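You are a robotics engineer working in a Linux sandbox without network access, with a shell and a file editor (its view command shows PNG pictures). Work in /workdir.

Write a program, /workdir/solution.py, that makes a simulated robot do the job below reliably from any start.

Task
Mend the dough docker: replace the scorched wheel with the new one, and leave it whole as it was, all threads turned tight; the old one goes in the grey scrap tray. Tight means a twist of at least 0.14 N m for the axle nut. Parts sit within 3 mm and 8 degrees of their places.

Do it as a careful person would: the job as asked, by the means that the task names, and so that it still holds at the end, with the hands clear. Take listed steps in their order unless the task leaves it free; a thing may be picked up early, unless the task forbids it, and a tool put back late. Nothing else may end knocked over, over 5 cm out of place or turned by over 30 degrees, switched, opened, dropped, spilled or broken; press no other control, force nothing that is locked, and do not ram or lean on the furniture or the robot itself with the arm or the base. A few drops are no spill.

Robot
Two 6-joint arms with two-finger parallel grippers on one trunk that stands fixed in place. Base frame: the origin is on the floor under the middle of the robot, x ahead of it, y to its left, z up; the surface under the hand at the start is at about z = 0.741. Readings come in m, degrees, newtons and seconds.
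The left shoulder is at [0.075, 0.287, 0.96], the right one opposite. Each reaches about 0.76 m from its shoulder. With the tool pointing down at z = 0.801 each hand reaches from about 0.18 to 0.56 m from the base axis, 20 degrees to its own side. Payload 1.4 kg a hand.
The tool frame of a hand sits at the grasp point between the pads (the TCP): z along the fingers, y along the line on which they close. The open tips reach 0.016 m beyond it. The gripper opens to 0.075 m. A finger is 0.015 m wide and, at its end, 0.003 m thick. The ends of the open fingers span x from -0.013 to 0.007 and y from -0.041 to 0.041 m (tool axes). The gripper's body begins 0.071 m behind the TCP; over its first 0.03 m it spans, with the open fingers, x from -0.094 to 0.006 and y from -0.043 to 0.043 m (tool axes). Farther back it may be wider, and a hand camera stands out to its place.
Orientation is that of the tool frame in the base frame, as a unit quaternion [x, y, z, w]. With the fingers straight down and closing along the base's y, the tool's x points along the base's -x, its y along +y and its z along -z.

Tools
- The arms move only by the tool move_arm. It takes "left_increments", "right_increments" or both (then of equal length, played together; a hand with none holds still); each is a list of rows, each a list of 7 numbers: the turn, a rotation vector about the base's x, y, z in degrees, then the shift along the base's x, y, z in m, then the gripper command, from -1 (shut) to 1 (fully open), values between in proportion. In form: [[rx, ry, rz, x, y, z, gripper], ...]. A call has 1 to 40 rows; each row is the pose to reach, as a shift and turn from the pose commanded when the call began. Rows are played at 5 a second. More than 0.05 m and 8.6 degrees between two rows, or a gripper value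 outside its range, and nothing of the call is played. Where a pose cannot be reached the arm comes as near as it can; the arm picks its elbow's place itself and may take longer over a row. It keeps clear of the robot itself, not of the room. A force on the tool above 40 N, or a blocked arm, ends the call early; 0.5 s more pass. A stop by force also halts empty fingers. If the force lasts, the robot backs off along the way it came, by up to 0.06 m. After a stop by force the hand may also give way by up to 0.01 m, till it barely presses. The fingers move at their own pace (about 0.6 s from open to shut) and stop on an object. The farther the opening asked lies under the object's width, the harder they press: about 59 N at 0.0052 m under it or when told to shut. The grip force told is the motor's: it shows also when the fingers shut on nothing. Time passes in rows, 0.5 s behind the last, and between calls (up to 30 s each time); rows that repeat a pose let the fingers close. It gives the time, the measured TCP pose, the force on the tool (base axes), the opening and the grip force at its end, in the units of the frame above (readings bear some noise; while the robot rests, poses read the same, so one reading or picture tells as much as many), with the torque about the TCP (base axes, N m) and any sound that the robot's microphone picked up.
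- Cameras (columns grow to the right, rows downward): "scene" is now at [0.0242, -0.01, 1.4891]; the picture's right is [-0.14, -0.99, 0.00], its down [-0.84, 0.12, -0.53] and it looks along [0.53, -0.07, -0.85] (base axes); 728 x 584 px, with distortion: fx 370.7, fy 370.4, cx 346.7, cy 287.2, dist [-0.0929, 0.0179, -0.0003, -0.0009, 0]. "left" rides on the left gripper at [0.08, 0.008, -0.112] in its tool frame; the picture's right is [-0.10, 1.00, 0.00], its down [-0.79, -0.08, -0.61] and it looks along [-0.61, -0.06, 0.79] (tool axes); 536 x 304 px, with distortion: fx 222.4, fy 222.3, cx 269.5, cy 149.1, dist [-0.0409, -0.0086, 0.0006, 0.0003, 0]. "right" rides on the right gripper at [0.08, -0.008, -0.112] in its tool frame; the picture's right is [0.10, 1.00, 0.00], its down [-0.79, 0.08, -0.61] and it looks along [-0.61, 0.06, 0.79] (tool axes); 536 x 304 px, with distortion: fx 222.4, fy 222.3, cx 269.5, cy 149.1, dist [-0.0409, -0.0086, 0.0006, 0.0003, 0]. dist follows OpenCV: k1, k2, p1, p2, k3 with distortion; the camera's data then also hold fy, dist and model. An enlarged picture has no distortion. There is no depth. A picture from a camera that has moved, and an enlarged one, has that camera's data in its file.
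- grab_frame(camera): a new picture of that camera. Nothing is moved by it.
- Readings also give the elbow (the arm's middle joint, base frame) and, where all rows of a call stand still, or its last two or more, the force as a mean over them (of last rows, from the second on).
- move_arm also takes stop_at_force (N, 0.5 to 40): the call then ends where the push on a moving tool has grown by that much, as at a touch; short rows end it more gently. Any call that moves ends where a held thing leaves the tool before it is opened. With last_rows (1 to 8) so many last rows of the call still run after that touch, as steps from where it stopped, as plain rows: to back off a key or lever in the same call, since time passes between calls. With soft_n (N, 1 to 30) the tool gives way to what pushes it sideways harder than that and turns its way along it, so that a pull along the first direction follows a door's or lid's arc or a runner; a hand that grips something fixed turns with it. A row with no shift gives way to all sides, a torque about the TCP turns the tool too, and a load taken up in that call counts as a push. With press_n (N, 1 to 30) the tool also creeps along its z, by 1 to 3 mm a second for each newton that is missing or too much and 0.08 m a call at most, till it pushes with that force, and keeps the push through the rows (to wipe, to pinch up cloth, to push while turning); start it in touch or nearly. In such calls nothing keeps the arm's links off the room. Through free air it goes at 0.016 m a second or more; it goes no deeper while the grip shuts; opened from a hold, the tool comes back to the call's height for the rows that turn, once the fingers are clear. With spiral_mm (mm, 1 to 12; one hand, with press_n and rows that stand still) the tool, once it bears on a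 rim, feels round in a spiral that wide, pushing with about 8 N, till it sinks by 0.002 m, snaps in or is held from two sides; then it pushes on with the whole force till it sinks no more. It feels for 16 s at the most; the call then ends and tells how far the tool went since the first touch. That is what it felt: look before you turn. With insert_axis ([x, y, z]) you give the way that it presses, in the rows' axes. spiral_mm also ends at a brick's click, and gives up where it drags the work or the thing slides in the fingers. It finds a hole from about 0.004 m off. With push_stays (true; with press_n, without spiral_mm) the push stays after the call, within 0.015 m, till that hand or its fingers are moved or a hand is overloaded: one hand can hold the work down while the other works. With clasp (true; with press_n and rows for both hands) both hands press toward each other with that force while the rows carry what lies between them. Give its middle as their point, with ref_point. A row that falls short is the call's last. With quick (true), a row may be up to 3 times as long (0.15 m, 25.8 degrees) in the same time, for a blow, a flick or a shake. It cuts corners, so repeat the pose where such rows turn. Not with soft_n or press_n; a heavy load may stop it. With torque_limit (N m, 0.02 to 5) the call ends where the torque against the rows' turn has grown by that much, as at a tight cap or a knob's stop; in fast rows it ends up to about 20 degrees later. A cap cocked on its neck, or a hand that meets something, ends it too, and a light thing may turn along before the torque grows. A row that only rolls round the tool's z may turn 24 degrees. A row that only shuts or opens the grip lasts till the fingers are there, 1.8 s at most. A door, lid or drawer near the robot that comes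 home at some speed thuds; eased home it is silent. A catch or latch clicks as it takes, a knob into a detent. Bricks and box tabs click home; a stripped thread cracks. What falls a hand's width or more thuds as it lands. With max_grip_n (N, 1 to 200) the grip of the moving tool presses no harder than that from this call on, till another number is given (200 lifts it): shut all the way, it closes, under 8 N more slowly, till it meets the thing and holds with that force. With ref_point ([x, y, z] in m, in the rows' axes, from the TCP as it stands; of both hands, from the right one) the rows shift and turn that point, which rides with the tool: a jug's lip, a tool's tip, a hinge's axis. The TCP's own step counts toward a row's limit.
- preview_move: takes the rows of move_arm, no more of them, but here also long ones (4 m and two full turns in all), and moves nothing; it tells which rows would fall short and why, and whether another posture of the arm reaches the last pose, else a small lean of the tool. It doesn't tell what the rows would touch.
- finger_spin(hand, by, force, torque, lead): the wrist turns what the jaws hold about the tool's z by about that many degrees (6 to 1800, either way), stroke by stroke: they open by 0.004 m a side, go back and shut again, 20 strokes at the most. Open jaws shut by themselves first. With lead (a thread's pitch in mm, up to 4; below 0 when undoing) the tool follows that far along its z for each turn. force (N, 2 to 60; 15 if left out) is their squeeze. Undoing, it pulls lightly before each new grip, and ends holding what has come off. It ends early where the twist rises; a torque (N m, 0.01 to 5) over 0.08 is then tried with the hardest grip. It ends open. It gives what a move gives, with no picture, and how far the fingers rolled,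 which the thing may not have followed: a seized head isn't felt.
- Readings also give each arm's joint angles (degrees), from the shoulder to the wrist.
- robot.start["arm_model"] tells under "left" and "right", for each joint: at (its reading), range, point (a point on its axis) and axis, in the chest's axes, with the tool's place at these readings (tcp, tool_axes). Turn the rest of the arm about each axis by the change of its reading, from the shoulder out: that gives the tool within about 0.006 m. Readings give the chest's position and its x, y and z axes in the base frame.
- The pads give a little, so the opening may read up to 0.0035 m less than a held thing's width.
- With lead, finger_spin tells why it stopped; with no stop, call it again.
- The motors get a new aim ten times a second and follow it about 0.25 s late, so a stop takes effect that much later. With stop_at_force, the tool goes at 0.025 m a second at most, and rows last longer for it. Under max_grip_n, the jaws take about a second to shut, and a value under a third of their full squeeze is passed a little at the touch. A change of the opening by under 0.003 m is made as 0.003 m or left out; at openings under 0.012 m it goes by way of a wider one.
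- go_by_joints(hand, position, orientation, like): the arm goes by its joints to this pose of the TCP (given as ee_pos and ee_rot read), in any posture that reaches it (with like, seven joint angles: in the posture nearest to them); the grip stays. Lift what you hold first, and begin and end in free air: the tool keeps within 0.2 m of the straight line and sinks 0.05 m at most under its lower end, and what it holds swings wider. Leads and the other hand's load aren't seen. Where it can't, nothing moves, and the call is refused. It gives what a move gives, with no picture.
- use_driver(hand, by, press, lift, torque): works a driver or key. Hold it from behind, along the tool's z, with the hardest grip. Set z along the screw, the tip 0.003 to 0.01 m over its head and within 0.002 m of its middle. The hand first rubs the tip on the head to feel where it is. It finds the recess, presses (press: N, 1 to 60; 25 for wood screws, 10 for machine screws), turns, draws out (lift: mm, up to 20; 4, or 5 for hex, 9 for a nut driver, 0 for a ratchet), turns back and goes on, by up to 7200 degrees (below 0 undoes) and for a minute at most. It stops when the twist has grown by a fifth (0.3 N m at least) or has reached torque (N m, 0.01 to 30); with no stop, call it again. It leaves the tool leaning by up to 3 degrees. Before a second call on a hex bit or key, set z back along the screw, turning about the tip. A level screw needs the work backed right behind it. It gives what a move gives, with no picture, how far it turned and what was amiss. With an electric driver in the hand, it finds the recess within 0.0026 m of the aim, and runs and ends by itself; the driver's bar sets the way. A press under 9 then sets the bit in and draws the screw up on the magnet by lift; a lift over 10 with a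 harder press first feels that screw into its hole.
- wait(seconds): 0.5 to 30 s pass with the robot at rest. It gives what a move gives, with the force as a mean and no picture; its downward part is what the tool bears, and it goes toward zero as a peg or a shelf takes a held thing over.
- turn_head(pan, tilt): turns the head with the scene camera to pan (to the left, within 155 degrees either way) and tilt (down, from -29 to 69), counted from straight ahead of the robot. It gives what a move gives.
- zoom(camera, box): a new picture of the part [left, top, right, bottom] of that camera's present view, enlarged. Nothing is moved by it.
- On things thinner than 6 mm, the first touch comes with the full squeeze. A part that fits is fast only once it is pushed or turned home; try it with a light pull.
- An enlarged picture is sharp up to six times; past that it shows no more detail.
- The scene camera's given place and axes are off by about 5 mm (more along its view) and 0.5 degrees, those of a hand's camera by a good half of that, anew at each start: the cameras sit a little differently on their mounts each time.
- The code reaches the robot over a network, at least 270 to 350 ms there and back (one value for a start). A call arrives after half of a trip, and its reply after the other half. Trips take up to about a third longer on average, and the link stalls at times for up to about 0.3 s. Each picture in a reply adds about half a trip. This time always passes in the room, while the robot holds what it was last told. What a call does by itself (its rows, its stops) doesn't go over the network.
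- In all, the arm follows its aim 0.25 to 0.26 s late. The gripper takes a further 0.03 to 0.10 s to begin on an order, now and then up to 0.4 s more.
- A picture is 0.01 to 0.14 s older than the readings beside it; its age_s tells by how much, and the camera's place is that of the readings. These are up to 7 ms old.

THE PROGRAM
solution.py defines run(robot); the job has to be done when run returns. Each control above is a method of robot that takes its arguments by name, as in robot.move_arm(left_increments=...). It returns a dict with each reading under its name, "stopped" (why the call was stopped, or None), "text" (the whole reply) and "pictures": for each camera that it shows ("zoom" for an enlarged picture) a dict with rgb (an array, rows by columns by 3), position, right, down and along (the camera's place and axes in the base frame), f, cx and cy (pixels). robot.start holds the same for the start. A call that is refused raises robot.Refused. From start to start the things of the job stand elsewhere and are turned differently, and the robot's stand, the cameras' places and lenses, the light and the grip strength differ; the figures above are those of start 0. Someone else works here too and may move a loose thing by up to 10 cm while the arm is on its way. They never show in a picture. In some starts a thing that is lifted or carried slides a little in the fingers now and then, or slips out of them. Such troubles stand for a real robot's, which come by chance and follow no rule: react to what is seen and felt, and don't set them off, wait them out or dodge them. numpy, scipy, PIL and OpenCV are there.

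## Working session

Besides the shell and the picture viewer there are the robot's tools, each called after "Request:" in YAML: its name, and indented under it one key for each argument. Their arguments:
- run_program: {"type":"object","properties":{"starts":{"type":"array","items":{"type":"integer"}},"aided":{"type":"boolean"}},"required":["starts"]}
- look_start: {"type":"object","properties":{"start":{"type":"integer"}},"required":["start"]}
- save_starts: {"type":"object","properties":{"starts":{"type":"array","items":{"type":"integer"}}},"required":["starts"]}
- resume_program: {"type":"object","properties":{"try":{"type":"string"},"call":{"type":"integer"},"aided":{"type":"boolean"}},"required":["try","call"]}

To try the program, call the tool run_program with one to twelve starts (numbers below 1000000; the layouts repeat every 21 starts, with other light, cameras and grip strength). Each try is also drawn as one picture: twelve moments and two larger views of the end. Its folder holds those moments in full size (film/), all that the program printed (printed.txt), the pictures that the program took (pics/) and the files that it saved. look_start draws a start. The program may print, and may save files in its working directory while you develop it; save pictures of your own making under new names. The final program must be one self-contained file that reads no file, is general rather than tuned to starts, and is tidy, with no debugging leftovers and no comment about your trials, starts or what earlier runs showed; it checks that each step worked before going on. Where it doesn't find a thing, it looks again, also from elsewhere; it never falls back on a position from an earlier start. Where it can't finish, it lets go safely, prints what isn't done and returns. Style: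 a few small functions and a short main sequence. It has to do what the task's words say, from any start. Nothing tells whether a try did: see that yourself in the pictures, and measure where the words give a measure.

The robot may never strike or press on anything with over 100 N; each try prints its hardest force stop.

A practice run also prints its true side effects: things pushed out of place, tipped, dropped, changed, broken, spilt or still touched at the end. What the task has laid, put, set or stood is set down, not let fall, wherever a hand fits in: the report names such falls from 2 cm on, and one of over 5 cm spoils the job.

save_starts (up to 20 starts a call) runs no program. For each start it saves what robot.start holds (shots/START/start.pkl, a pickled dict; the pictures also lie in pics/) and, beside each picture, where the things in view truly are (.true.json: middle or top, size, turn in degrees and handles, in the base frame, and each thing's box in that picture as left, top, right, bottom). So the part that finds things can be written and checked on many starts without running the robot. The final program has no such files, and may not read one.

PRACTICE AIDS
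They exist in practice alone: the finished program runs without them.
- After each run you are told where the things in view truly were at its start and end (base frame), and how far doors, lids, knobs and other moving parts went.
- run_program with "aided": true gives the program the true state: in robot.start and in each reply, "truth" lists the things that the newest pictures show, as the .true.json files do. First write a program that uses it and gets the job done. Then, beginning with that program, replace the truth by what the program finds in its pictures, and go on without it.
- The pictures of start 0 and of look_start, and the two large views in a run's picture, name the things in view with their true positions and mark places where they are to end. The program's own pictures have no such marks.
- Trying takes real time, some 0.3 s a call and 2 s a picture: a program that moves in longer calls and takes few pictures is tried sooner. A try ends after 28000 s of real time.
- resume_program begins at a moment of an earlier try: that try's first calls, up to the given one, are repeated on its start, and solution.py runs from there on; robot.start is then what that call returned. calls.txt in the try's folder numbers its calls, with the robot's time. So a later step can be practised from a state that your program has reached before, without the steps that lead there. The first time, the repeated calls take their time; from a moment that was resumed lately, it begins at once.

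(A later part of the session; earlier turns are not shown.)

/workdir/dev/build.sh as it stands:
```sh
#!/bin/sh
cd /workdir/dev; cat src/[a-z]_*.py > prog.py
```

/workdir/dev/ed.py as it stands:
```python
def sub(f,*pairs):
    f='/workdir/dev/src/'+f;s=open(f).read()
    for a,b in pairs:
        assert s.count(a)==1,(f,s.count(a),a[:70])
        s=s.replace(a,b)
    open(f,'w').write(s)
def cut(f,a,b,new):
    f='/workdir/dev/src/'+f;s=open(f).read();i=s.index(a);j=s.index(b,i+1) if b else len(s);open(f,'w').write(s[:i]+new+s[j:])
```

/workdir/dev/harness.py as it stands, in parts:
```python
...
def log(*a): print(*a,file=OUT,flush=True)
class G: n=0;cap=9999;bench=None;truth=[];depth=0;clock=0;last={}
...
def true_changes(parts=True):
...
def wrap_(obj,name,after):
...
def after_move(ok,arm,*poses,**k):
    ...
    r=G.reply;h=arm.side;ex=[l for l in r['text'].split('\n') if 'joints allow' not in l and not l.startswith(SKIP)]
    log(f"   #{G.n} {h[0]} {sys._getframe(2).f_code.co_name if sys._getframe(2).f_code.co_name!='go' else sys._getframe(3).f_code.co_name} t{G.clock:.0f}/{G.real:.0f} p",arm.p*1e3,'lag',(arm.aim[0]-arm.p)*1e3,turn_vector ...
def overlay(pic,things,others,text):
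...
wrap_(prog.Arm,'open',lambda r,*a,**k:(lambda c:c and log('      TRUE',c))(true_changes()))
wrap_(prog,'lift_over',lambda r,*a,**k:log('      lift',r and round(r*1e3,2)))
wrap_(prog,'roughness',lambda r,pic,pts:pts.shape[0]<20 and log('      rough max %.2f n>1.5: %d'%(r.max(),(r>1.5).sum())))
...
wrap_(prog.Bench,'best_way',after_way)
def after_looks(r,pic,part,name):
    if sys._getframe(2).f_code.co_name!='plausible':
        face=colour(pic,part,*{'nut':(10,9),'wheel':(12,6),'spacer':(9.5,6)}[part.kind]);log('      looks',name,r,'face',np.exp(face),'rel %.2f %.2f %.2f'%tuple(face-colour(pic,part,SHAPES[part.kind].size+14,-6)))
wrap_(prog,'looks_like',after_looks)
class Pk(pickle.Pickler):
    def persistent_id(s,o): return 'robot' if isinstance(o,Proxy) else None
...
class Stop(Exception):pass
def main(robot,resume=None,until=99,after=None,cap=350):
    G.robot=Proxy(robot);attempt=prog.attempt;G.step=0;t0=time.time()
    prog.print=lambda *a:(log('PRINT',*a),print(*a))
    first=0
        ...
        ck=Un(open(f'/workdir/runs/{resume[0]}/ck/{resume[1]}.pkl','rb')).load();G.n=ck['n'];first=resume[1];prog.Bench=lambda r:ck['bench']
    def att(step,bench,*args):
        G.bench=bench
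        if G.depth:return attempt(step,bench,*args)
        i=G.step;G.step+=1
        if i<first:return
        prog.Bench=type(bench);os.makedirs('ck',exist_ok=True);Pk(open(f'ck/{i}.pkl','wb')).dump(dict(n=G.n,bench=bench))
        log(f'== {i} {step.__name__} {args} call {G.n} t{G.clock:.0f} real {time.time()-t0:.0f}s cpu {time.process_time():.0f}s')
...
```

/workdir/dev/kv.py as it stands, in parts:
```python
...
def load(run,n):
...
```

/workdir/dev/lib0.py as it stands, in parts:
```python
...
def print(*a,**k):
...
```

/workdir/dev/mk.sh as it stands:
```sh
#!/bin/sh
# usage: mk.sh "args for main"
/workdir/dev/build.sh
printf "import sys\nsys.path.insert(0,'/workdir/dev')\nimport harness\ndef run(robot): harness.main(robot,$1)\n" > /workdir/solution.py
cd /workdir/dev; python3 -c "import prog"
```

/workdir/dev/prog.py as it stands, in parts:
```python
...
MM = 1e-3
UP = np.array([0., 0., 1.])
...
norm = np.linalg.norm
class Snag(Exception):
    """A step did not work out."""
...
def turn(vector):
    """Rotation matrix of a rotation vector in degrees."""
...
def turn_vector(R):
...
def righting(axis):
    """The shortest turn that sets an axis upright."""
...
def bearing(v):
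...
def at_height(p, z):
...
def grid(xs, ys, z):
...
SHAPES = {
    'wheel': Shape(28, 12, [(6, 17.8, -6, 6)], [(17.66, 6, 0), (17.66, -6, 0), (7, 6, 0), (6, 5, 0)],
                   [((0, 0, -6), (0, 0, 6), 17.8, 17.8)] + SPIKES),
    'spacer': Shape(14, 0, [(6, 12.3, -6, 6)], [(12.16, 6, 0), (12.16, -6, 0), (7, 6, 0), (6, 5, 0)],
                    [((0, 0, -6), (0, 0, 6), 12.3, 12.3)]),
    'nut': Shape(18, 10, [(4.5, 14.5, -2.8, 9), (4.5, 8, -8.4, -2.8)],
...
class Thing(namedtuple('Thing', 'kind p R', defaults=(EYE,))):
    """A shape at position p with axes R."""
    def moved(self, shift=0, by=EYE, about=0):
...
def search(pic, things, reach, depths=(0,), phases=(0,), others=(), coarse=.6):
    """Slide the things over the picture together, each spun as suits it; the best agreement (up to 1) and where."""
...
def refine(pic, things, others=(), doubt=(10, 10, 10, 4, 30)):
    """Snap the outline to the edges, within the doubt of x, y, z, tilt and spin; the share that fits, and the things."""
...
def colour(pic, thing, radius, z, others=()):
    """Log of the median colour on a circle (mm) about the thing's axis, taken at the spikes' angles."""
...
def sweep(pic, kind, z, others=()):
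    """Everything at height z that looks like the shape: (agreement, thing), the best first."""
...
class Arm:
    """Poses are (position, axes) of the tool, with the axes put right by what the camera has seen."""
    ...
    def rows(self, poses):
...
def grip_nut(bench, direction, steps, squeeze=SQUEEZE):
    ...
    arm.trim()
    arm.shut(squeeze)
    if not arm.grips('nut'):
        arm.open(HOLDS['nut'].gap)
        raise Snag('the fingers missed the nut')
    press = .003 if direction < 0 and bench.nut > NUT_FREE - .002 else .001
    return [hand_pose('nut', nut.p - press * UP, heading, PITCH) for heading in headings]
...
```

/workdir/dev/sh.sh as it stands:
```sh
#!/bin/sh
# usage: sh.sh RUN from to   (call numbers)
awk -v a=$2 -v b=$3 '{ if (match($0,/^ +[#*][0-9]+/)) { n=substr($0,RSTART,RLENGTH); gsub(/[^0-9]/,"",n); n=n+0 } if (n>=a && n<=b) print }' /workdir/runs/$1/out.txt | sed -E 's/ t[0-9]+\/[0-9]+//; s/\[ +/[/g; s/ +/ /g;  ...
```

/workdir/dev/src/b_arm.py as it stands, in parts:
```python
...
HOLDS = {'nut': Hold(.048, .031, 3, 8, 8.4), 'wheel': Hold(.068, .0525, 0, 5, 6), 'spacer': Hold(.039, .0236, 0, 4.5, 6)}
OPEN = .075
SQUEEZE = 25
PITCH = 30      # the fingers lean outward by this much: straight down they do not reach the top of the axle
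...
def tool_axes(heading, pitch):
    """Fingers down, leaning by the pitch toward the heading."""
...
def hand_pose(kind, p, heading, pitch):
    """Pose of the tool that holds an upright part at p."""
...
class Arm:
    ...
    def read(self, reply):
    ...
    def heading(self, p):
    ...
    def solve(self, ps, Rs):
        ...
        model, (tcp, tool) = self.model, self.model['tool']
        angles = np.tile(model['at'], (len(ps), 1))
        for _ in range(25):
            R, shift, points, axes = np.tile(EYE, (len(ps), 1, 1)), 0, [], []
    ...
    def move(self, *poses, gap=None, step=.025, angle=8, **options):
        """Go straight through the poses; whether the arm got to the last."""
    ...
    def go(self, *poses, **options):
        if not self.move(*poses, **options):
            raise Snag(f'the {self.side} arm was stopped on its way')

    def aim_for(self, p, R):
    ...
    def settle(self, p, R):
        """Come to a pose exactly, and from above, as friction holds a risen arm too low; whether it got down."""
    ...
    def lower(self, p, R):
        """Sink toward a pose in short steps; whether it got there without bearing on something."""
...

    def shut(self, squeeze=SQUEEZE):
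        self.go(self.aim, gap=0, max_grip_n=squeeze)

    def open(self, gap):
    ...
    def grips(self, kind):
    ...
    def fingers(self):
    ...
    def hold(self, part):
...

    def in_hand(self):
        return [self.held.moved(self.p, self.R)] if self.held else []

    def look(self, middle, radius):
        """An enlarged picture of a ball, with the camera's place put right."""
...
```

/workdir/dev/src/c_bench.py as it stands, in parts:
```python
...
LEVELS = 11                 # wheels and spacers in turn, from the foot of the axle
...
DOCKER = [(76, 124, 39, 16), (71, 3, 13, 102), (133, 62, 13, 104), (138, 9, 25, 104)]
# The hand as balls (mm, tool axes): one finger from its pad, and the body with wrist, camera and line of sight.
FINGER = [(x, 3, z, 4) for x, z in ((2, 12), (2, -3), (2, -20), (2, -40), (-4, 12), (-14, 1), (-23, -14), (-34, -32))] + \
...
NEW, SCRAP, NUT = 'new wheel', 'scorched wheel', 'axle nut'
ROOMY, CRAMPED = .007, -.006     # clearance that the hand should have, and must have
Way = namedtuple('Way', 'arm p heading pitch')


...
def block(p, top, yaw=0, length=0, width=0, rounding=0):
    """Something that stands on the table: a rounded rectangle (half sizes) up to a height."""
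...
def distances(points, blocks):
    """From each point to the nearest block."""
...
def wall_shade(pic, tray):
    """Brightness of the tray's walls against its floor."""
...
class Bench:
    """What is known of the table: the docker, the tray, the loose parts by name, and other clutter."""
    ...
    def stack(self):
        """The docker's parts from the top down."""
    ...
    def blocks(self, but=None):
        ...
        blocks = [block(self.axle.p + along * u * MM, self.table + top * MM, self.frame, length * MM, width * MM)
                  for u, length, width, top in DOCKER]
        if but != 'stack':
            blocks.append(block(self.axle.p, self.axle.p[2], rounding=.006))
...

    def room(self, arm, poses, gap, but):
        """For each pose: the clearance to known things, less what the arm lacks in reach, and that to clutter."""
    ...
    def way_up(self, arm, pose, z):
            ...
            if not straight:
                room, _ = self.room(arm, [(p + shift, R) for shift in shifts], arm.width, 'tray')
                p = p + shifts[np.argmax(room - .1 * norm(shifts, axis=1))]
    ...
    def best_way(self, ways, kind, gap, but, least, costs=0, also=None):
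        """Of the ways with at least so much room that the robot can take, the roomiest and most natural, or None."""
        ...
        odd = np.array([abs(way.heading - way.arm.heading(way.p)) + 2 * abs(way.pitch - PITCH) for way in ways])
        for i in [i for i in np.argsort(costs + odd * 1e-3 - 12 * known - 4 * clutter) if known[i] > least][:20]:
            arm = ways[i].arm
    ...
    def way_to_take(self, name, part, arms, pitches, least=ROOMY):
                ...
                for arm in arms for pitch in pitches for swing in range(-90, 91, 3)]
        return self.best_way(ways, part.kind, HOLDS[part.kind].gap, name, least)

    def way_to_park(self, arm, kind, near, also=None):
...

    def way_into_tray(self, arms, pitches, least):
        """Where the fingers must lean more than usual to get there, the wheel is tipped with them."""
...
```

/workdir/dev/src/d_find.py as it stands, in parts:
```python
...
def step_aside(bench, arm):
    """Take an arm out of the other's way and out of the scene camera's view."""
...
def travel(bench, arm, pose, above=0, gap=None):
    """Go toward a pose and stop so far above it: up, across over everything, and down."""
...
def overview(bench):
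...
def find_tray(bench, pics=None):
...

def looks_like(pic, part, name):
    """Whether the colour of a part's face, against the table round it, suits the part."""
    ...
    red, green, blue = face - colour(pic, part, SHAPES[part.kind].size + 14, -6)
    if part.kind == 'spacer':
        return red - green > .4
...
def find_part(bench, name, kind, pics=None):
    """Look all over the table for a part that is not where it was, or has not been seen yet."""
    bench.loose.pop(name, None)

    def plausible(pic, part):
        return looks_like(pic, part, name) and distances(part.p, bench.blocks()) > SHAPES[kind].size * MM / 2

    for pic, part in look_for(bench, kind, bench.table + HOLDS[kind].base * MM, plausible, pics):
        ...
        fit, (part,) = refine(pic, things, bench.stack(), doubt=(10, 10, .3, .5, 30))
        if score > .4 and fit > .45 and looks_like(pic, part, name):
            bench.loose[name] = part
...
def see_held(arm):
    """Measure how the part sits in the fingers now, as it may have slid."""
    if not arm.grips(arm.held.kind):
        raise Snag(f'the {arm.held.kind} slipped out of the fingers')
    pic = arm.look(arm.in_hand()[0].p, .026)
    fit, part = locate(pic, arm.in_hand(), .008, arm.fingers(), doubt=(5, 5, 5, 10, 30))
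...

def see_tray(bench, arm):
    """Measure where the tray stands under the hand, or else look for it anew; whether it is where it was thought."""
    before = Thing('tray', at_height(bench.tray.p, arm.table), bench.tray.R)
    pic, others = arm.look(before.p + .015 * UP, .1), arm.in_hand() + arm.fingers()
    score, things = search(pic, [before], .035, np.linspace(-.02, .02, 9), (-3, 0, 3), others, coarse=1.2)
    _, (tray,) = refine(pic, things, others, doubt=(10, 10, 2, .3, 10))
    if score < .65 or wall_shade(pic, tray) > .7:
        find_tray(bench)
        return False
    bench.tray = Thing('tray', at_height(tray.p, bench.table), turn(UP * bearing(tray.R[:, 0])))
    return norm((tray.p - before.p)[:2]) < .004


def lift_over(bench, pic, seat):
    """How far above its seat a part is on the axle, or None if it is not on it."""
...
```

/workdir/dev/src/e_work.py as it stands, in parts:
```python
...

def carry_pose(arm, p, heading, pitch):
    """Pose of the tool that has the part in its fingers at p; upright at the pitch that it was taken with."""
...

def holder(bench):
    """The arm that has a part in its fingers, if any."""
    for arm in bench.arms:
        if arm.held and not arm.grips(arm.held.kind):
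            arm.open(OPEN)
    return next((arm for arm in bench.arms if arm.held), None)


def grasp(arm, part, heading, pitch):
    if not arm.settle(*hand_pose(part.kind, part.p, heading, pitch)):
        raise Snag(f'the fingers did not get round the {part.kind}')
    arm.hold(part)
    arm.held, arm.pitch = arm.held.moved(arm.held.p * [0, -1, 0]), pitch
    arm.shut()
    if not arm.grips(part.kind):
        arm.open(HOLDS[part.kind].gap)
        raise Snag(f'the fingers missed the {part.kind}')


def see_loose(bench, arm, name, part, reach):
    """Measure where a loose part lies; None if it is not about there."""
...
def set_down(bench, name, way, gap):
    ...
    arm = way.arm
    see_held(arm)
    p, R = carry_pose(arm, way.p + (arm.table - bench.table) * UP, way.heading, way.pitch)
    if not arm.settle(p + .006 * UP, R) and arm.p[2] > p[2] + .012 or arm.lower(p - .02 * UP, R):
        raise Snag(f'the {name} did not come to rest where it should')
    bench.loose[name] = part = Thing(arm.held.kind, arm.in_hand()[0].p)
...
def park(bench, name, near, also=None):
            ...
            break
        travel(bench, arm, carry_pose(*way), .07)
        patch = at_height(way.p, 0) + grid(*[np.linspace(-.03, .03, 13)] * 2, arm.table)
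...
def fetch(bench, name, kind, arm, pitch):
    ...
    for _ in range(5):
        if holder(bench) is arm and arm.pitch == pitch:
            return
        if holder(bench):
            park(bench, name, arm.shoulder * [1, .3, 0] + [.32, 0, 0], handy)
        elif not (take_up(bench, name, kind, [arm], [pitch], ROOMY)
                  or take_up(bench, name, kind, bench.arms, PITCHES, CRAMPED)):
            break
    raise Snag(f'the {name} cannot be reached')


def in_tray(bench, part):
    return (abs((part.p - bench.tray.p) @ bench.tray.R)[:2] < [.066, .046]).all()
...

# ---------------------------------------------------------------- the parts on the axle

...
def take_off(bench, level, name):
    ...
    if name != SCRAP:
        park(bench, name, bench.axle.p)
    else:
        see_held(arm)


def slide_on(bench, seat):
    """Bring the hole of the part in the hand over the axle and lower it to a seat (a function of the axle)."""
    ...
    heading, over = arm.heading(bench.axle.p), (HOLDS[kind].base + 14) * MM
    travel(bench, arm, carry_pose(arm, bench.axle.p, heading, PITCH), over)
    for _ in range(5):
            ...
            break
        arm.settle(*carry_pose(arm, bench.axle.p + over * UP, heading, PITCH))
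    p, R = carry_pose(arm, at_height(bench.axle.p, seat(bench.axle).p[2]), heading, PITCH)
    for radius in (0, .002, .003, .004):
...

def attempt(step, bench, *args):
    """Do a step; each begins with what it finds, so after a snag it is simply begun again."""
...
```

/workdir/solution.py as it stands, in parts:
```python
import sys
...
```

```bash
cd /workdir/dev; cp -r src src_021; python3 - <<'E'
from ed import *
sub('b_arm.py',
("""        angles = np.tile(model['at'], (len(ps), 1))
""","""        angles, Rs = np.tile(model['at'], (len(ps), 1)), self.lean.T @ Rs
"""),
("""        if not self.move(*poses, **options):
            raise Snag(f'the {self.side} arm was stopped on its way')
""","""        arrived = self.move(*poses, **options)
        if self.held and not self.grips(self.held.kind):
            raise Snag(f'the {self.held.kind} slipped out of the fingers')
        if not arrived:
            raise Snag(f'the {self.side} arm was stopped on its way')
"""),
("""    def shut(self, squeeze=SQUEEZE):
        self.go(self.aim, gap=0, max_grip_n=squeeze)
""","""    def shut_on(self, kind, squeeze=SQUEEZE):
        self.go(self.aim, gap=0, max_grip_n=squeeze)
        if not self.grips(kind):
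            self.open(HOLDS[kind].gap)
            raise Snag(f'the fingers missed the {kind}')
"""))
sub('c_bench.py',
("""Way = namedtuple('Way', 'arm p heading pitch')
""","""TRUNK = .156, .854               # front and top of the robot's own base
Way = namedtuple('Way', 'arm p heading pitch')
"""),
("""                  for u, length, width, top in DOCKER]
""","""                  for u, length, width, top in DOCKER] + [block((0, 0), TRUNK[1], 0, TRUNK[0], .6)]
"""),
("""            walls = [((0, 0), .075, .055)] if but != 'tray' else \\
                    [wall for s in (1, -1) for wall in (((0, s * .052), .075, .003), ((s * .072, 0), .003, .055))]
            blocks += [block(self.tray.p + self.tray.R[:, :2] @ at, self.table + .03, bearing(self.tray.R[:, 0]), *size)
                       for at, *size in walls]
""","""            blocks += [block(self.tray.p + self.tray.R @ [x, y, 0], self.table + top, bearing(self.tray.R[:, 0]), *size)
                       for x, y, *size, top in np.multiply(TRAY, MM)]
"""),
("""# The hand as balls""","""# The tray's floor and walls (mm): middle, half length, half width, height.
TRAY = [(0, 0, 75, 55, -10), (0, 52, 75, 3, 30), (0, -52, 75, 3, 30), (72, 0, 3, 55, 30), (-72, 0, 3, 55, 30)]
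# The hand as balls"""),
("arm.width, 'tray')","arm.width)"),
("def room(self, arm, poses, gap, but):","def room(self, arm, poses, gap, but=None):"),
("if known[i] > least][:20]:","if known[i] > least][:40]:"))
cut('c_bench.py',"    def way_into_tray(",None,'''    def way_into_tray(self):
        """Where the fingers must lean more than usual to get there, the wheel is tipped with them."""
        offsets = grid(np.linspace(-.03, .03, 5), np.linspace(-.012, .012, 3), .004 + HOLDS['wheel'].base * MM)
        spots = self.tray.p + offsets.reshape(-1, 3) @ self.tray.R.T
        ways = [Way(arm, spot + UP * max(0, pitch - PITCH) * .5 * MM, arm.heading(spot) + swing, pitch)
                for arm in self.arms for pitch in (0, 15, PITCH, 38, 46, 50, 54) for spot in spots
                for swing in range(-60, 61, 6)]
        costs = np.array([3 * norm(way.p - self.tray.p) - .2 * way.arm.holds_for(way.pitch) for way in ways])
        return self.best_way(ways, 'wheel', TRAY_GAP, SCRAP, CRAMPED, costs)
''')
sub('c_bench.py',("TRUNK = .156","TRAY_GAP = .06                   # opening of the fingers inside the tray\nTRUNK = .156"))
sub('b_arm.py',("""    def in_hand(self):
""","""    def holds_for(self, pitch):
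        return self.held is not None and self.pitch == min(pitch, PITCH)

    def in_hand(self):
"""))
cut('d_find.py',"def looks_like(","    if part.kind == 'spacer':",'''def looks_like(pic, part, name, others=()):
    """Whether the colour of a part's face, against the table round it, suits the part."""
    face = colour(pic, part, *{'nut': (10, 9), 'wheel': (12, 6), 'spacer': (9.5, 6)}[part.kind], others)
    red, green, blue = face - colour(pic, part, SHAPES[part.kind].size + 14, -6, others)
''')
sub('d_find.py',
("""        return looks_like(pic, part, name) and distances(part.p, bench.blocks()) > SHAPES[kind].size * MM / 2
""","""        apart = all(norm((part.p - other.p)[:2]) > .02 for other in (bench.axle, *bench.loose.values()))
        return apart and looks_like(pic, part, name, bench.stack())
"""),
("fit > .45 and looks_like(pic, part, name):","fit > .45 and plausible(pic, part):"),
("""    if not arm.grips(arm.held.kind):
        raise Snag(f'the {arm.held.kind} slipped out of the fingers')
""",""))
cut('d_find.py',"def see_tray(","def lift_over(",'''def see_tray(bench, arm):
    """Measure where the tray stands under the hand, or else look for it anew; how far it is from where it was thought."""
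    before = bench.tray
    pic, others = arm.look(before.p + .015 * UP, .1), arm.in_hand() + arm.fingers()
    score, things = search(pic, [before], .035, np.linspace(-.025, .025, 11), (-3, 0, 3), others, coarse=1.2)
    _, (tray,) = refine(pic, things, others, doubt=(10, 10, 5, 2, 10))
    if score < .6 or wall_shade(pic, tray) > .7:
        find_tray(bench)
        raise Snag('the tray was not where it had been')
    arm.table, bench.tray = tray.p[2], Thing('tray', at_height(tray.p, bench.table), turn(UP * bearing(tray.R[:, 0])))
    return at_height(tray.p - before.p, 0)


''')
cut('e_work.py',"def carry_pose(","def see_loose(",'''def holder(bench):
    """The arm that has a part in its fingers, if any; fingers that are shut on anything else let go."""
    for arm in bench.arms:
        if arm.gap == 0 and not (arm.held and arm.grips(arm.held.kind)):
            arm.open(min(OPEN, arm.width + .016))
    return next((arm for arm in bench.arms if arm.held), None)


def grasp(arm, part, heading, pitch):
    if not arm.settle(*hand_pose(part.kind, part.p, heading, pitch)):
        raise Snag(f'the fingers did not get round the {part.kind}')
    arm.shut_on(part.kind)
    arm.hold(part)
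    arm.held, arm.pitch = arm.held.moved(arm.held.p * [0, -1, 0]), pitch


''')
sub('e_work.py',
("""    see_held(arm)
    p, R = carry_pose(arm, way.p + (arm.table - bench.table) * UP, way.heading, way.pitch)
    if not arm.settle(p + .006 * UP, R) and arm.p[2] > p[2] + .012 or arm.lower(p - .02 * UP, R):
""","""    p, R = hand_pose(arm.held.kind, way.p + (arm.table - bench.table) * UP, way.heading, way.pitch)
    if not arm.settle(p + .012 * UP, R) or arm.lower(p - .02 * UP, R):
"""),
("travel(bench, arm, carry_pose(*way), .07)","travel(bench, arm, hand_pose(arm.held.kind, *way[1:]), .07)"),
("""        if holder(bench) is arm and arm.pitch == pitch:
            return
        if holder(bench):
""","""        if holder(bench):
            if arm.holds_for(pitch):
                return
"""),
("""            break
    raise Snag(f'the {name} cannot be reached')""","""            break
    bench.loose.pop(name, None)
    raise Snag(f'the {name} cannot be reached')"""),
("""        park(bench, name, bench.axle.p)
    else:
        see_held(arm)
""","""        park(bench, name, bench.axle.p)
"""),
("""def slide_on(bench, seat):""",'''def carry_pose(arm, p, heading):
    """Pose of the tool that has the part in its fingers upright at p."""
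    R = tool_axes(heading, PITCH)
    R = righting(R @ arm.held.R[:, 2]) @ R
    return p - R @ arm.held.p, R


def slide_on(bench, seat):'''),
("carry_pose(arm, bench.axle.p, heading, PITCH)","carry_pose(arm, bench.axle.p, heading)"),
("over * UP, heading, PITCH)","over * UP, heading)"),
("seat(bench.axle).p[2]), heading, PITCH)","seat(bench.axle).p[2]), heading)"))
cut('e_work.py',"def in_tray(","# ---------------------------------------------------------------- the parts on the axle",'''def lies_in_tray(bench):
    pics = overview(bench)
    find_tray(bench, pics)
    find_part(bench, SCRAP, 'wheel', pics)
    return (abs((bench.loose[SCRAP].p - bench.tray.p) @ bench.tray.R)[:2] < [.055, .035]).all()


def scrap(bench):
    """Lay the scorched wheel in the scrap tray, unless it is seen to lie there."""
    for _ in range(8):
        if not holder(bench) and lies_in_tray(bench):
            return
        way = bench.way_into_tray()
        if not way:
            raise Snag('the scrap tray is out of reach')
        if not way.arm.holds_for(way.pitch):
            fetch(bench, SCRAP, 'wheel', way.arm, min(way.pitch, PITCH))
            continue
        travel(bench, way.arm, hand_pose('wheel', *way[1:]), .05)
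        shift = see_tray(bench, way.arm)
        if norm(shift) < .012:
            set_down(bench, SCRAP, way._replace(p=way.p + shift), TRAY_GAP)
    raise Snag('the scorched wheel is not in the tray')


''')
cut('e_work.py',"def attempt(",None,'''def clear_away(bench):
    """Put down whatever a hand still holds, and take both arms off the work."""
    if holder(bench):
        park(bench, 'part in the hand', bench.axle.p)
    for arm in bench.arms:
        step_aside(bench, arm)


def plan(bench):
    """The steps of the job: what each does, its function and that function's arguments."""
    upper = [(level, name_at(level)) for level in range(bench.scorched + 1, LEVELS)]
    return [('take the nut off', take_nut_off),
            *((f'take off the {name}', take_off, level, name) for level, name in [*upper[::-1], (bench.scorched, SCRAP)]),
            ('lay the scorched wheel in the tray', scrap),
            *((f'put on the {name}', put_on, level, name) for level, name in [(bench.scorched, NEW), *upper]),
            ('screw the nut on tight', put_nut_on),
            ('see that the scorched wheel is still in the tray', scrap)]


def attempt(bench, step, *args):
    """Whether a step worked; each begins with what it finds, so after a snag it is simply begun again."""
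    for _ in range(6):
        try:
            step(bench, *args)
            return True
        except (Snag, bench.robot.Refused) as snag:
            print(f'Snag: {snag}.')
    return False


def run(robot):
    bench = Bench(robot)
    if attempt(bench, survey):
        steps = plan(bench)
        while steps and attempt(bench, *steps[0][1:]):
            del steps[0]
        print(f'Not done: {"; ".join(step[0] for step in steps)}.' if steps else 'The docker is mended.')
    else:
        print('Not done: nothing was changed, as not all of the things were found.')
    attempt(bench, clear_away)
''')
s=open('harness.py').read()
s=s.replace("def att(step,bench,*args):","def att(bench,step,*args):").replace("attempt(step,bench,*args)","attempt(bench,step,*args)").replace("if i<first:return\n","if i<first:return True\n").replace("def after_looks(r,pic,part,name):","def after_looks(r,pic,part,name,others=()):").replace("if sys._getframe(2).f_code.co_name!='plausible':","if sys._getframe(3).f_code.co_name in('find_part','take_up','set_down'):")
open('harness.py','w').write(s)
E
./build.sh; cat > t13.py <<'E'
from kv import *
import glob,re,time
for run,ns,z in (('021_start6',(260,261),.743),('021_start14',(655,656),.733),('021_start17',(351,352),.743),('021_start5',None,.739)):
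    if ns is None: ns=[n for n in range(600,630) if glob.glob(f'/workdir/runs/{run}/kept/{n:04d}.png') and not load(run,n)['notes'] and load(run,n)['position'][2]>1.3][:2]
    for n in ns:
        p=load(run,n);t=time.time()
        print(run,n,[(round(float(s),2),(t.p[:2]*1e3).round().tolist()) for s,t in sweep(p,'wheel',z+.006) if looks_like(p,t,SCRAP)][:5],'tray',[(round(float(s),2),(t.p[:2]*1e3).round().tolist(),round(float(wall_shade(p,t)),2)) for s,t in sweep(p,'tray',z)][:2])
E
python3 t13.py
```

```text
021_start6 260 [(0.34, [547.0, 141.0]), (0.34, [547.0, 142.0]), (0.34, [547.0, 141.0])] tray [(0.42, [743.0, 298.0], 0.99), (0.41, [495.0, 72.0], 0.73)]
021_start6 261 [(0.48, [526.0, -191.0]), (0.48, [525.0, -191.0]), (0.34, [547.0, 142.0]), (0.33, [546.0, 142.0])] tray [(0.9, [503.0, -208.0], 0.34), (0.9, [502.0, -209.0], 0.38)]
021_start14 655 [] tray [(0.47, [703.0, 204.0], 1.03), (0.45, [723.0, 265.0], 0.98)]
021_start14 656 [(0.55, [368.0, -230.0])] tray [(0.94, [361.0, -227.0], 0.3), (0.83, [351.0, -226.0], 0.54)]
021_start17 351 [(0.44, [705.0, 88.0]), (0.44, [705.0, 88.0]), (0.43, [705.0, 88.0]), (0.41, [705.0, 87.0])] tray [(0.88, [703.0, 71.0], 0.42), (0.88, [703.0, 72.0], 0.42)]
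021_start17 352 [(0.44, [705.0, 88.0]), (0.43, [705.0, 88.0]), (0.41, [706.0, 87.0]), (0.4, [706.0, 88.0]), (0.27, [620.0, 106.0])] tray [(0.89, [703.0, 71.0], 0.42), (0.88, [704.0, 72.0], 0.42)]
021_start5 608 [] tray [(0.59, [743.0, 58.0], 1.03), (0.49, [761.0, 217.0], 1.06)]
021_start5 609 [(0.48, [453.0, -165.0])] tray [(0.96, [453.0, -181.0], 0.33), (0.85, [439.0, -170.0], 0.76)]
```

```bash
cd /workdir/dev; python3 - <<'E'
from ed import *
sub('e_work.py',("""    arm.shut(squeeze)
    if not arm.grips('nut'):
        arm.open(HOLDS['nut'].gap)
        raise Snag('the fingers missed the nut')
""","""    arm.shut_on('nut', squeeze)
"""))
s=open('harness.py').read()
s=s.replace("class Pk(pickle.Pickler):",'''def inject(rate,seed):
    rng=np.random.default_rng(seed);move=prog.Arm.move;rows=prog.Arm.rows;G.let=None
    def new_rows(arm,poses):
        r=rows(arm,poses)
        if G.let:
            for row in list(r.values())[0][-3:]:row[6]=G.let
        return r
    def new_move(arm,*poses,**k):
        if arm.held and len(poses)==1:
            (p0,R0),(p,R)=arm.aim,poses[0];d=norm(p-p0)
            if d>.03 and rng.random()<rate*d*(1.5 if arm.held.kind=='nut' else 1):
                f=rng.uniform(.25,1);G.let=min(1,(arm.width+.012)/OPEN*2-1)
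                move(arm,(p0+f*(p-p0),turn(f*turn_vector(R@R0.T))@R0),**k);G.let=None
                move(arm,arm.aim);log('INJECT',arm.held.kind,'at',arm.p*1e3,'from',p0*1e3,'axle',G.bench.axle.p*1e3);return False
        return move(arm,*poses,**k)
    prog.Arm.move=new_move;prog.Arm.rows=new_rows
class Pk(pickle.Pickler):''')
s=s.replace("cap=350):","cap=350,drops=0):\n    if drops:inject(drops,int(abs(robot.start['left_ee_pos'][0])*1e5+robot.start['pictures']['scene']['rgb'].sum()))")
s=s.replace("""{sys._getframe(2).f_code.co_name if sys._getframe(2).f_code.co_name!='go' else sys._getframe(3).f_code.co_name}""","{next(n for n in(sys._getframe(i).f_code.co_name for i in range(4,9)) if n not in('go','new_move'))}")
s=s.replace("prog.print=lambda *a:(log('PRINT',*a),print(*a))","prog.print=lambda *a:(log('PRINT',*a),a[0].startswith('Snag') or print(a[0][:90]))")
s=s.replace("wrap_(prog,'lift_over',","wrap_(prog,'overview',lambda r,*a,**k:(lambda c:c and log('      TRUE',c))(true_changes()))\nwrap_(prog,'lift_over',")
open('harness.py','w').write(s)
E
./mk.sh "until=0,drops=.5"; python3 -m pyflakes prog.py 2>&1 | head; python3 t9.py 2>&1 | tail -5 | cut -c1-200
```

```text
python3.13: No module named pyflakes
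Traceback (most recent call last):
  File "/workdir/dev/t9.py", line 10, in <module>
    a=B.way_into_tray(B.arms[:1],[30,38,46,50,54],ROOMY) or B.way_into_tray(B.arms,(0,15,30,38,46,50,54),CRAMPED)
      ~~~~~~~~~~~~~~~^^^^^^^^^^^^^^^^^^^^^^^^^^^^^^^^^^^
TypeError: Bench.way_into_tray() takes 1 positional argument but 4 were given
```

```bash
cd /workdir/dev; cat t9.py
```

```text
from tb import *
def show(B,w,kind,gap,but):
    if not w:return '-'
    pose=hand_pose(kind,*w[1:]);w.arm.width=gap;path=B.way_up(w.arm,pose,B.cruise)
    fine=[(a+t*(b-a),pose[1]) for (a,_),(b,_) in zip(path,path[1:]) for t in np.linspace(0,1,10)]
    return f"{w.arm.side[0]} sw{w.heading-w.arm.heading(w.p):.0f} p{w.pitch} room {B.room(w.arm,[pose],gap,but)[0][0]*1e3:.0f} path {B.room(w.arm,fine,gap,but)[0].min()*1e3:.0f} short {w.arm.solve(*map(np.array,zip(*fine)))[0].max()*1e3:.0f} {(path[-1][0]-pose[0])[:2]*1e3}"
for n in map(int,sys.argv[1:]) if sys.argv[1:] else range(20):
    B=true_bench(n);t0=time.time()
    w=B.way_to_take(NEW,B.loose[NEW],B.arms[:1],[30]) or B.way_to_take(NEW,B.loose[NEW],B.arms,PITCHES,CRAMPED)
    a=B.way_into_tray(B.arms[:1],[30,38,46,50,54],ROOMY) or B.way_into_tray(B.arms,(0,15,30,38,46,50,54),CRAMPED)
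    print(n,'wheel',show(B,w,'wheel',.068,NEW),'| tray',show(B,a,'wheel',.06,'tray'),a and (a.p-B.tray.p)*1e3,'%.0fs'%(time.time()-t0),flush=True)
```

```bash
cd /workdir/dev; sed -i "s/    a=B.way_into_tray.*/    B.arms[0].held=Thing('wheel',UP);B.arms[0].pitch=30;a=B.way_into_tray()/; s/.06,'tray'/.06,None/" t9.py; python3 t9.py 2>&1 | cut -c1-200
```

```text
0 wheel l sw0 p30 room 25 path 25 short 0 [0. 0.] | tray l sw6 p46 room 8 path 8 short 0 [-8. 40.] [12. -1. 18.] 1s
1 wheel l sw0 p30 room 25 path 25 short 0 [0. 0.] | tray r sw0 p15 room 16 path 16 short 0 [0. 0.] [ 0.  0. 10.] 1s
2 wheel l sw0 p30 room 25 path 25 short 0 [0. 0.] | tray l sw-6 p50 room 7 path 7 short 0 [-16.  32.] [-4. 30. 20.] 1s
3 wheel l sw0 p30 room 25 path 25 short 0 [0. 0.] | tray l sw0 p38 room 12 path 12 short 0 [-4. 16.] [-17.  25.  14.] 1s
4 wheel l sw0 p30 room 25 path 25 short 0 [0. 0.] | tray l sw-6 p38 room 12 path 12 short 0 [-20.  36.] [  7. -13.  14.] 1s
5 wheel l sw-21 p25 room 6 path 6 short 0 [-44.  16.] | tray l sw18 p30 room 15 path 15 short 0 [-20.  40.] [-10.   6.  10.] 2s
6 wheel l sw0 p30 room 25 path 25 short 0 [0. 0.] | tray l sw-6 p50 room 7 path 7 short 0 [-16.  16.] [12. -1. 20.] 1s
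7 wheel l sw-30 p30 room 10 path 10 short 0 [0. 0.] | tray l sw-12 p46 room 3 path 3 short 0 [-20.  44.] [ 4. 14. 18.] 1s
8 wheel l sw0 p30 room 25 path 25 short 0 [0. 0.] | tray l sw0 p30 room 10 path 10 short 0 [-44.  28.] [ 0.  0. 10.] 1s
9 wheel l sw0 p30 room 25 path 25 short 0 [0. 0.] | tray l sw30 p46 room 10 path 10 short 0 [-8. 28.] [-11.   4.  18.] 1s
10 wheel l sw-9 p30 room 25 path 25 short 0 [0. 0.] | tray r sw6 p30 room 15 path 15 short 0 [0. 0.] [-11.  -4.  10.] 1s
11 wheel l sw0 p30 room 25 path 25 short 0 [0. 0.] | tray l sw0 p30 room 11 path 11 short 0 [0. 0.] [ 0.  0. 10.] 1s
12 wheel l sw0 p30 room 25 path 25 short 0 [0. 0.] | tray l sw30 p46 room 10 path 10 short 0 [-12.  32.] [-11.   4.  18.] 1s
13 wheel l sw0 p30 room 25 path 25 short 0 [0. 0.] | tray l sw0 p50 room 10 path 10 short 0 [-12.  24.] [-18.  24.  20.] 1s
14 wheel l sw18 p30 room 24 path 24 short 0 [0. 0.] | tray l sw0 p30 room 10 path 10 short 0 [-8. 32.] [ 0.  0. 10.] 1s
15 wheel l sw-6 p30 room 25 path 25 short 0 [0. 0.] | tray l sw6 p30 room 10 path 10 short 0 [0. 0.] [ 0.  0. 10.] 1s
16 wheel l sw0 p30 room 25 path 25 short 0 [0. 0.] | tray l sw6 p30 room 11 path 11 short 0 [0. 0.] [ 0.  0. 10.] 1s
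17 wheel l sw0 p30 room 25 path 25 short 0 [0. 0.] | tray l sw-36 p54 room 4 path 4 short 0 [-28.  24.] [-5. 30. 22.] 1s
18 wheel l sw24 p30 room 25 path 25 short 0 [0. 0.] | tray l sw-6 p38 room 9 path 9 short 0 [-12.  20.] [ 0.  0. 14.] 1s
19 wheel l sw-57 p30 room 25 path 25 short 0 [0. 0.] | tray l sw0 p30 room 10 path 10 short 0 [-52.  12.] [-3. 15. 10.] 1s
```

Request:
run_program:
  starts: [21]
  aided: true

```text
start 21: the program ran to its end; ended at 51 s after 18 calls; force stops 0; side effects: none; picture: runs/024_start21/film.png
truly, at the start (base frame, m): spiked wheel middle [0.496, 0.028, 0.767], turned -92.0 degrees; spiked wheel middle [0.496, 0.028, 0.791], turned -92.0 degrees; spiked wheel middle [0.496, 0.028, 0.814], turned -92.0 degrees; new wheel middle [0.469, 0.225, 0.747], turned 34.0 degrees; spiked wheel middle [0.496, 0.028, 0.862], turned -92.0 degrees; spiked wheel middle [0.496, 0.028, 0.886], turned -92.0 degrees; axle nut middle [0.496, 0.028, 0.905], turned -106.0 degrees; scorched wheel middle [0.496, 0.028, 0.838], turned -92.0 degrees; grey scrap tray top [0.378, -0.296, 0.745], turned -96.0 degrees; docker frame middle [0.493, -0.063, 0.831], turned -92.0 degrees; scrap tray middle [0.378, -0.296, 0.756], turned -96.0 degrees
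truly, at the end (base frame, m): spiked wheel middle [0.496, 0.028, 0.767], turned -92.0 degrees; spiked wheel middle [0.496, 0.028, 0.791], turned -92.0 degrees; spiked wheel middle [0.496, 0.028, 0.814], turned -92.0 degrees; new wheel middle [0.469, 0.225, 0.747], turned 34.0 degrees; spacer middle [0.496, 0.028, 0.85], turned -92.0 degrees; spiked wheel middle [0.496, 0.028, 0.862], turned -92.0 degrees; spacer middle [0.496, 0.028, 0.874], turned -92.0 degrees; spiked wheel middle [0.496, 0.028, 0.886], turned -92.0 degrees; axle nut middle [0.496, 0.028, 0.905], turned -106.0 degrees; scorched wheel middle [0.496, 0.028, 0.838], turned -92.0 degrees; grey scrap tray top [0.378, -0.296, 0.745], turned -96.0 degrees; docker frame middle [0.493, -0.063, 0.831], turned -92.0 degrees; docker leaflet middle [0.699, 0.052, 0.874], turned -95.0 degrees; scrap tray middle [0.378, -0.296, 0.756], turned -96.0 degrees
```

```bash
cd /workdir/dev; grep -c HOOK ../runs/024_start21/out.txt; ./sh.sh 024_start21 14 20 120; sed -i 's/- .2 \* way.arm.holds_for/- .15 * way.arm.holds_for/' src/c_bench.py; ./mk.sh "cap=400,drops=.5"
```

```text
0
 #15 r travel p [498.0 28.3 949.7] lag [-1.2 0.9 -1.8] h36 F [-6.3 -5.4 -3.3] Mz 0.01 w 48.1 
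 #16 r travel p [497.5 28.4 940.1] lag [-0.7 0.8 -0.4] h37 F [0.3 -0.6 -0.3] Mz -0.04 w 48.1 
 *17 see_axle nut score 0.49 fit 0.59 p [498.6 31.4 908.4] tilt [-1.1 1.9] yaw 40
 *18 see_axle wheel score 0.51 fit 0.72 p [500.4 32.1 888.7] tilt [-1.6 1.1] yaw 30
 lean [1.1 1.6 0.0] p [498.9 33.1 888.8]
== 1 take_nut_off () call 18 t49 real 63s cpu 31s
== end call 18 t49 real 63s cpu 31s
```

```bash
cd /workdir/dev; python3 - <<'E'
from ed import *
sub('c_bench.py',("""        return self.best_way(ways, part.kind, HOLDS[part.kind].gap, name, least)
""","""        costs = np.array([.1 * norm(way.p - way.arm.shoulder) for way in ways])
        return self.best_way(ways, part.kind, HOLDS[part.kind].gap, name, least, costs)
"""))
E
./mk.sh "cap=400,drops=.5"
```

```text
(no output)
```

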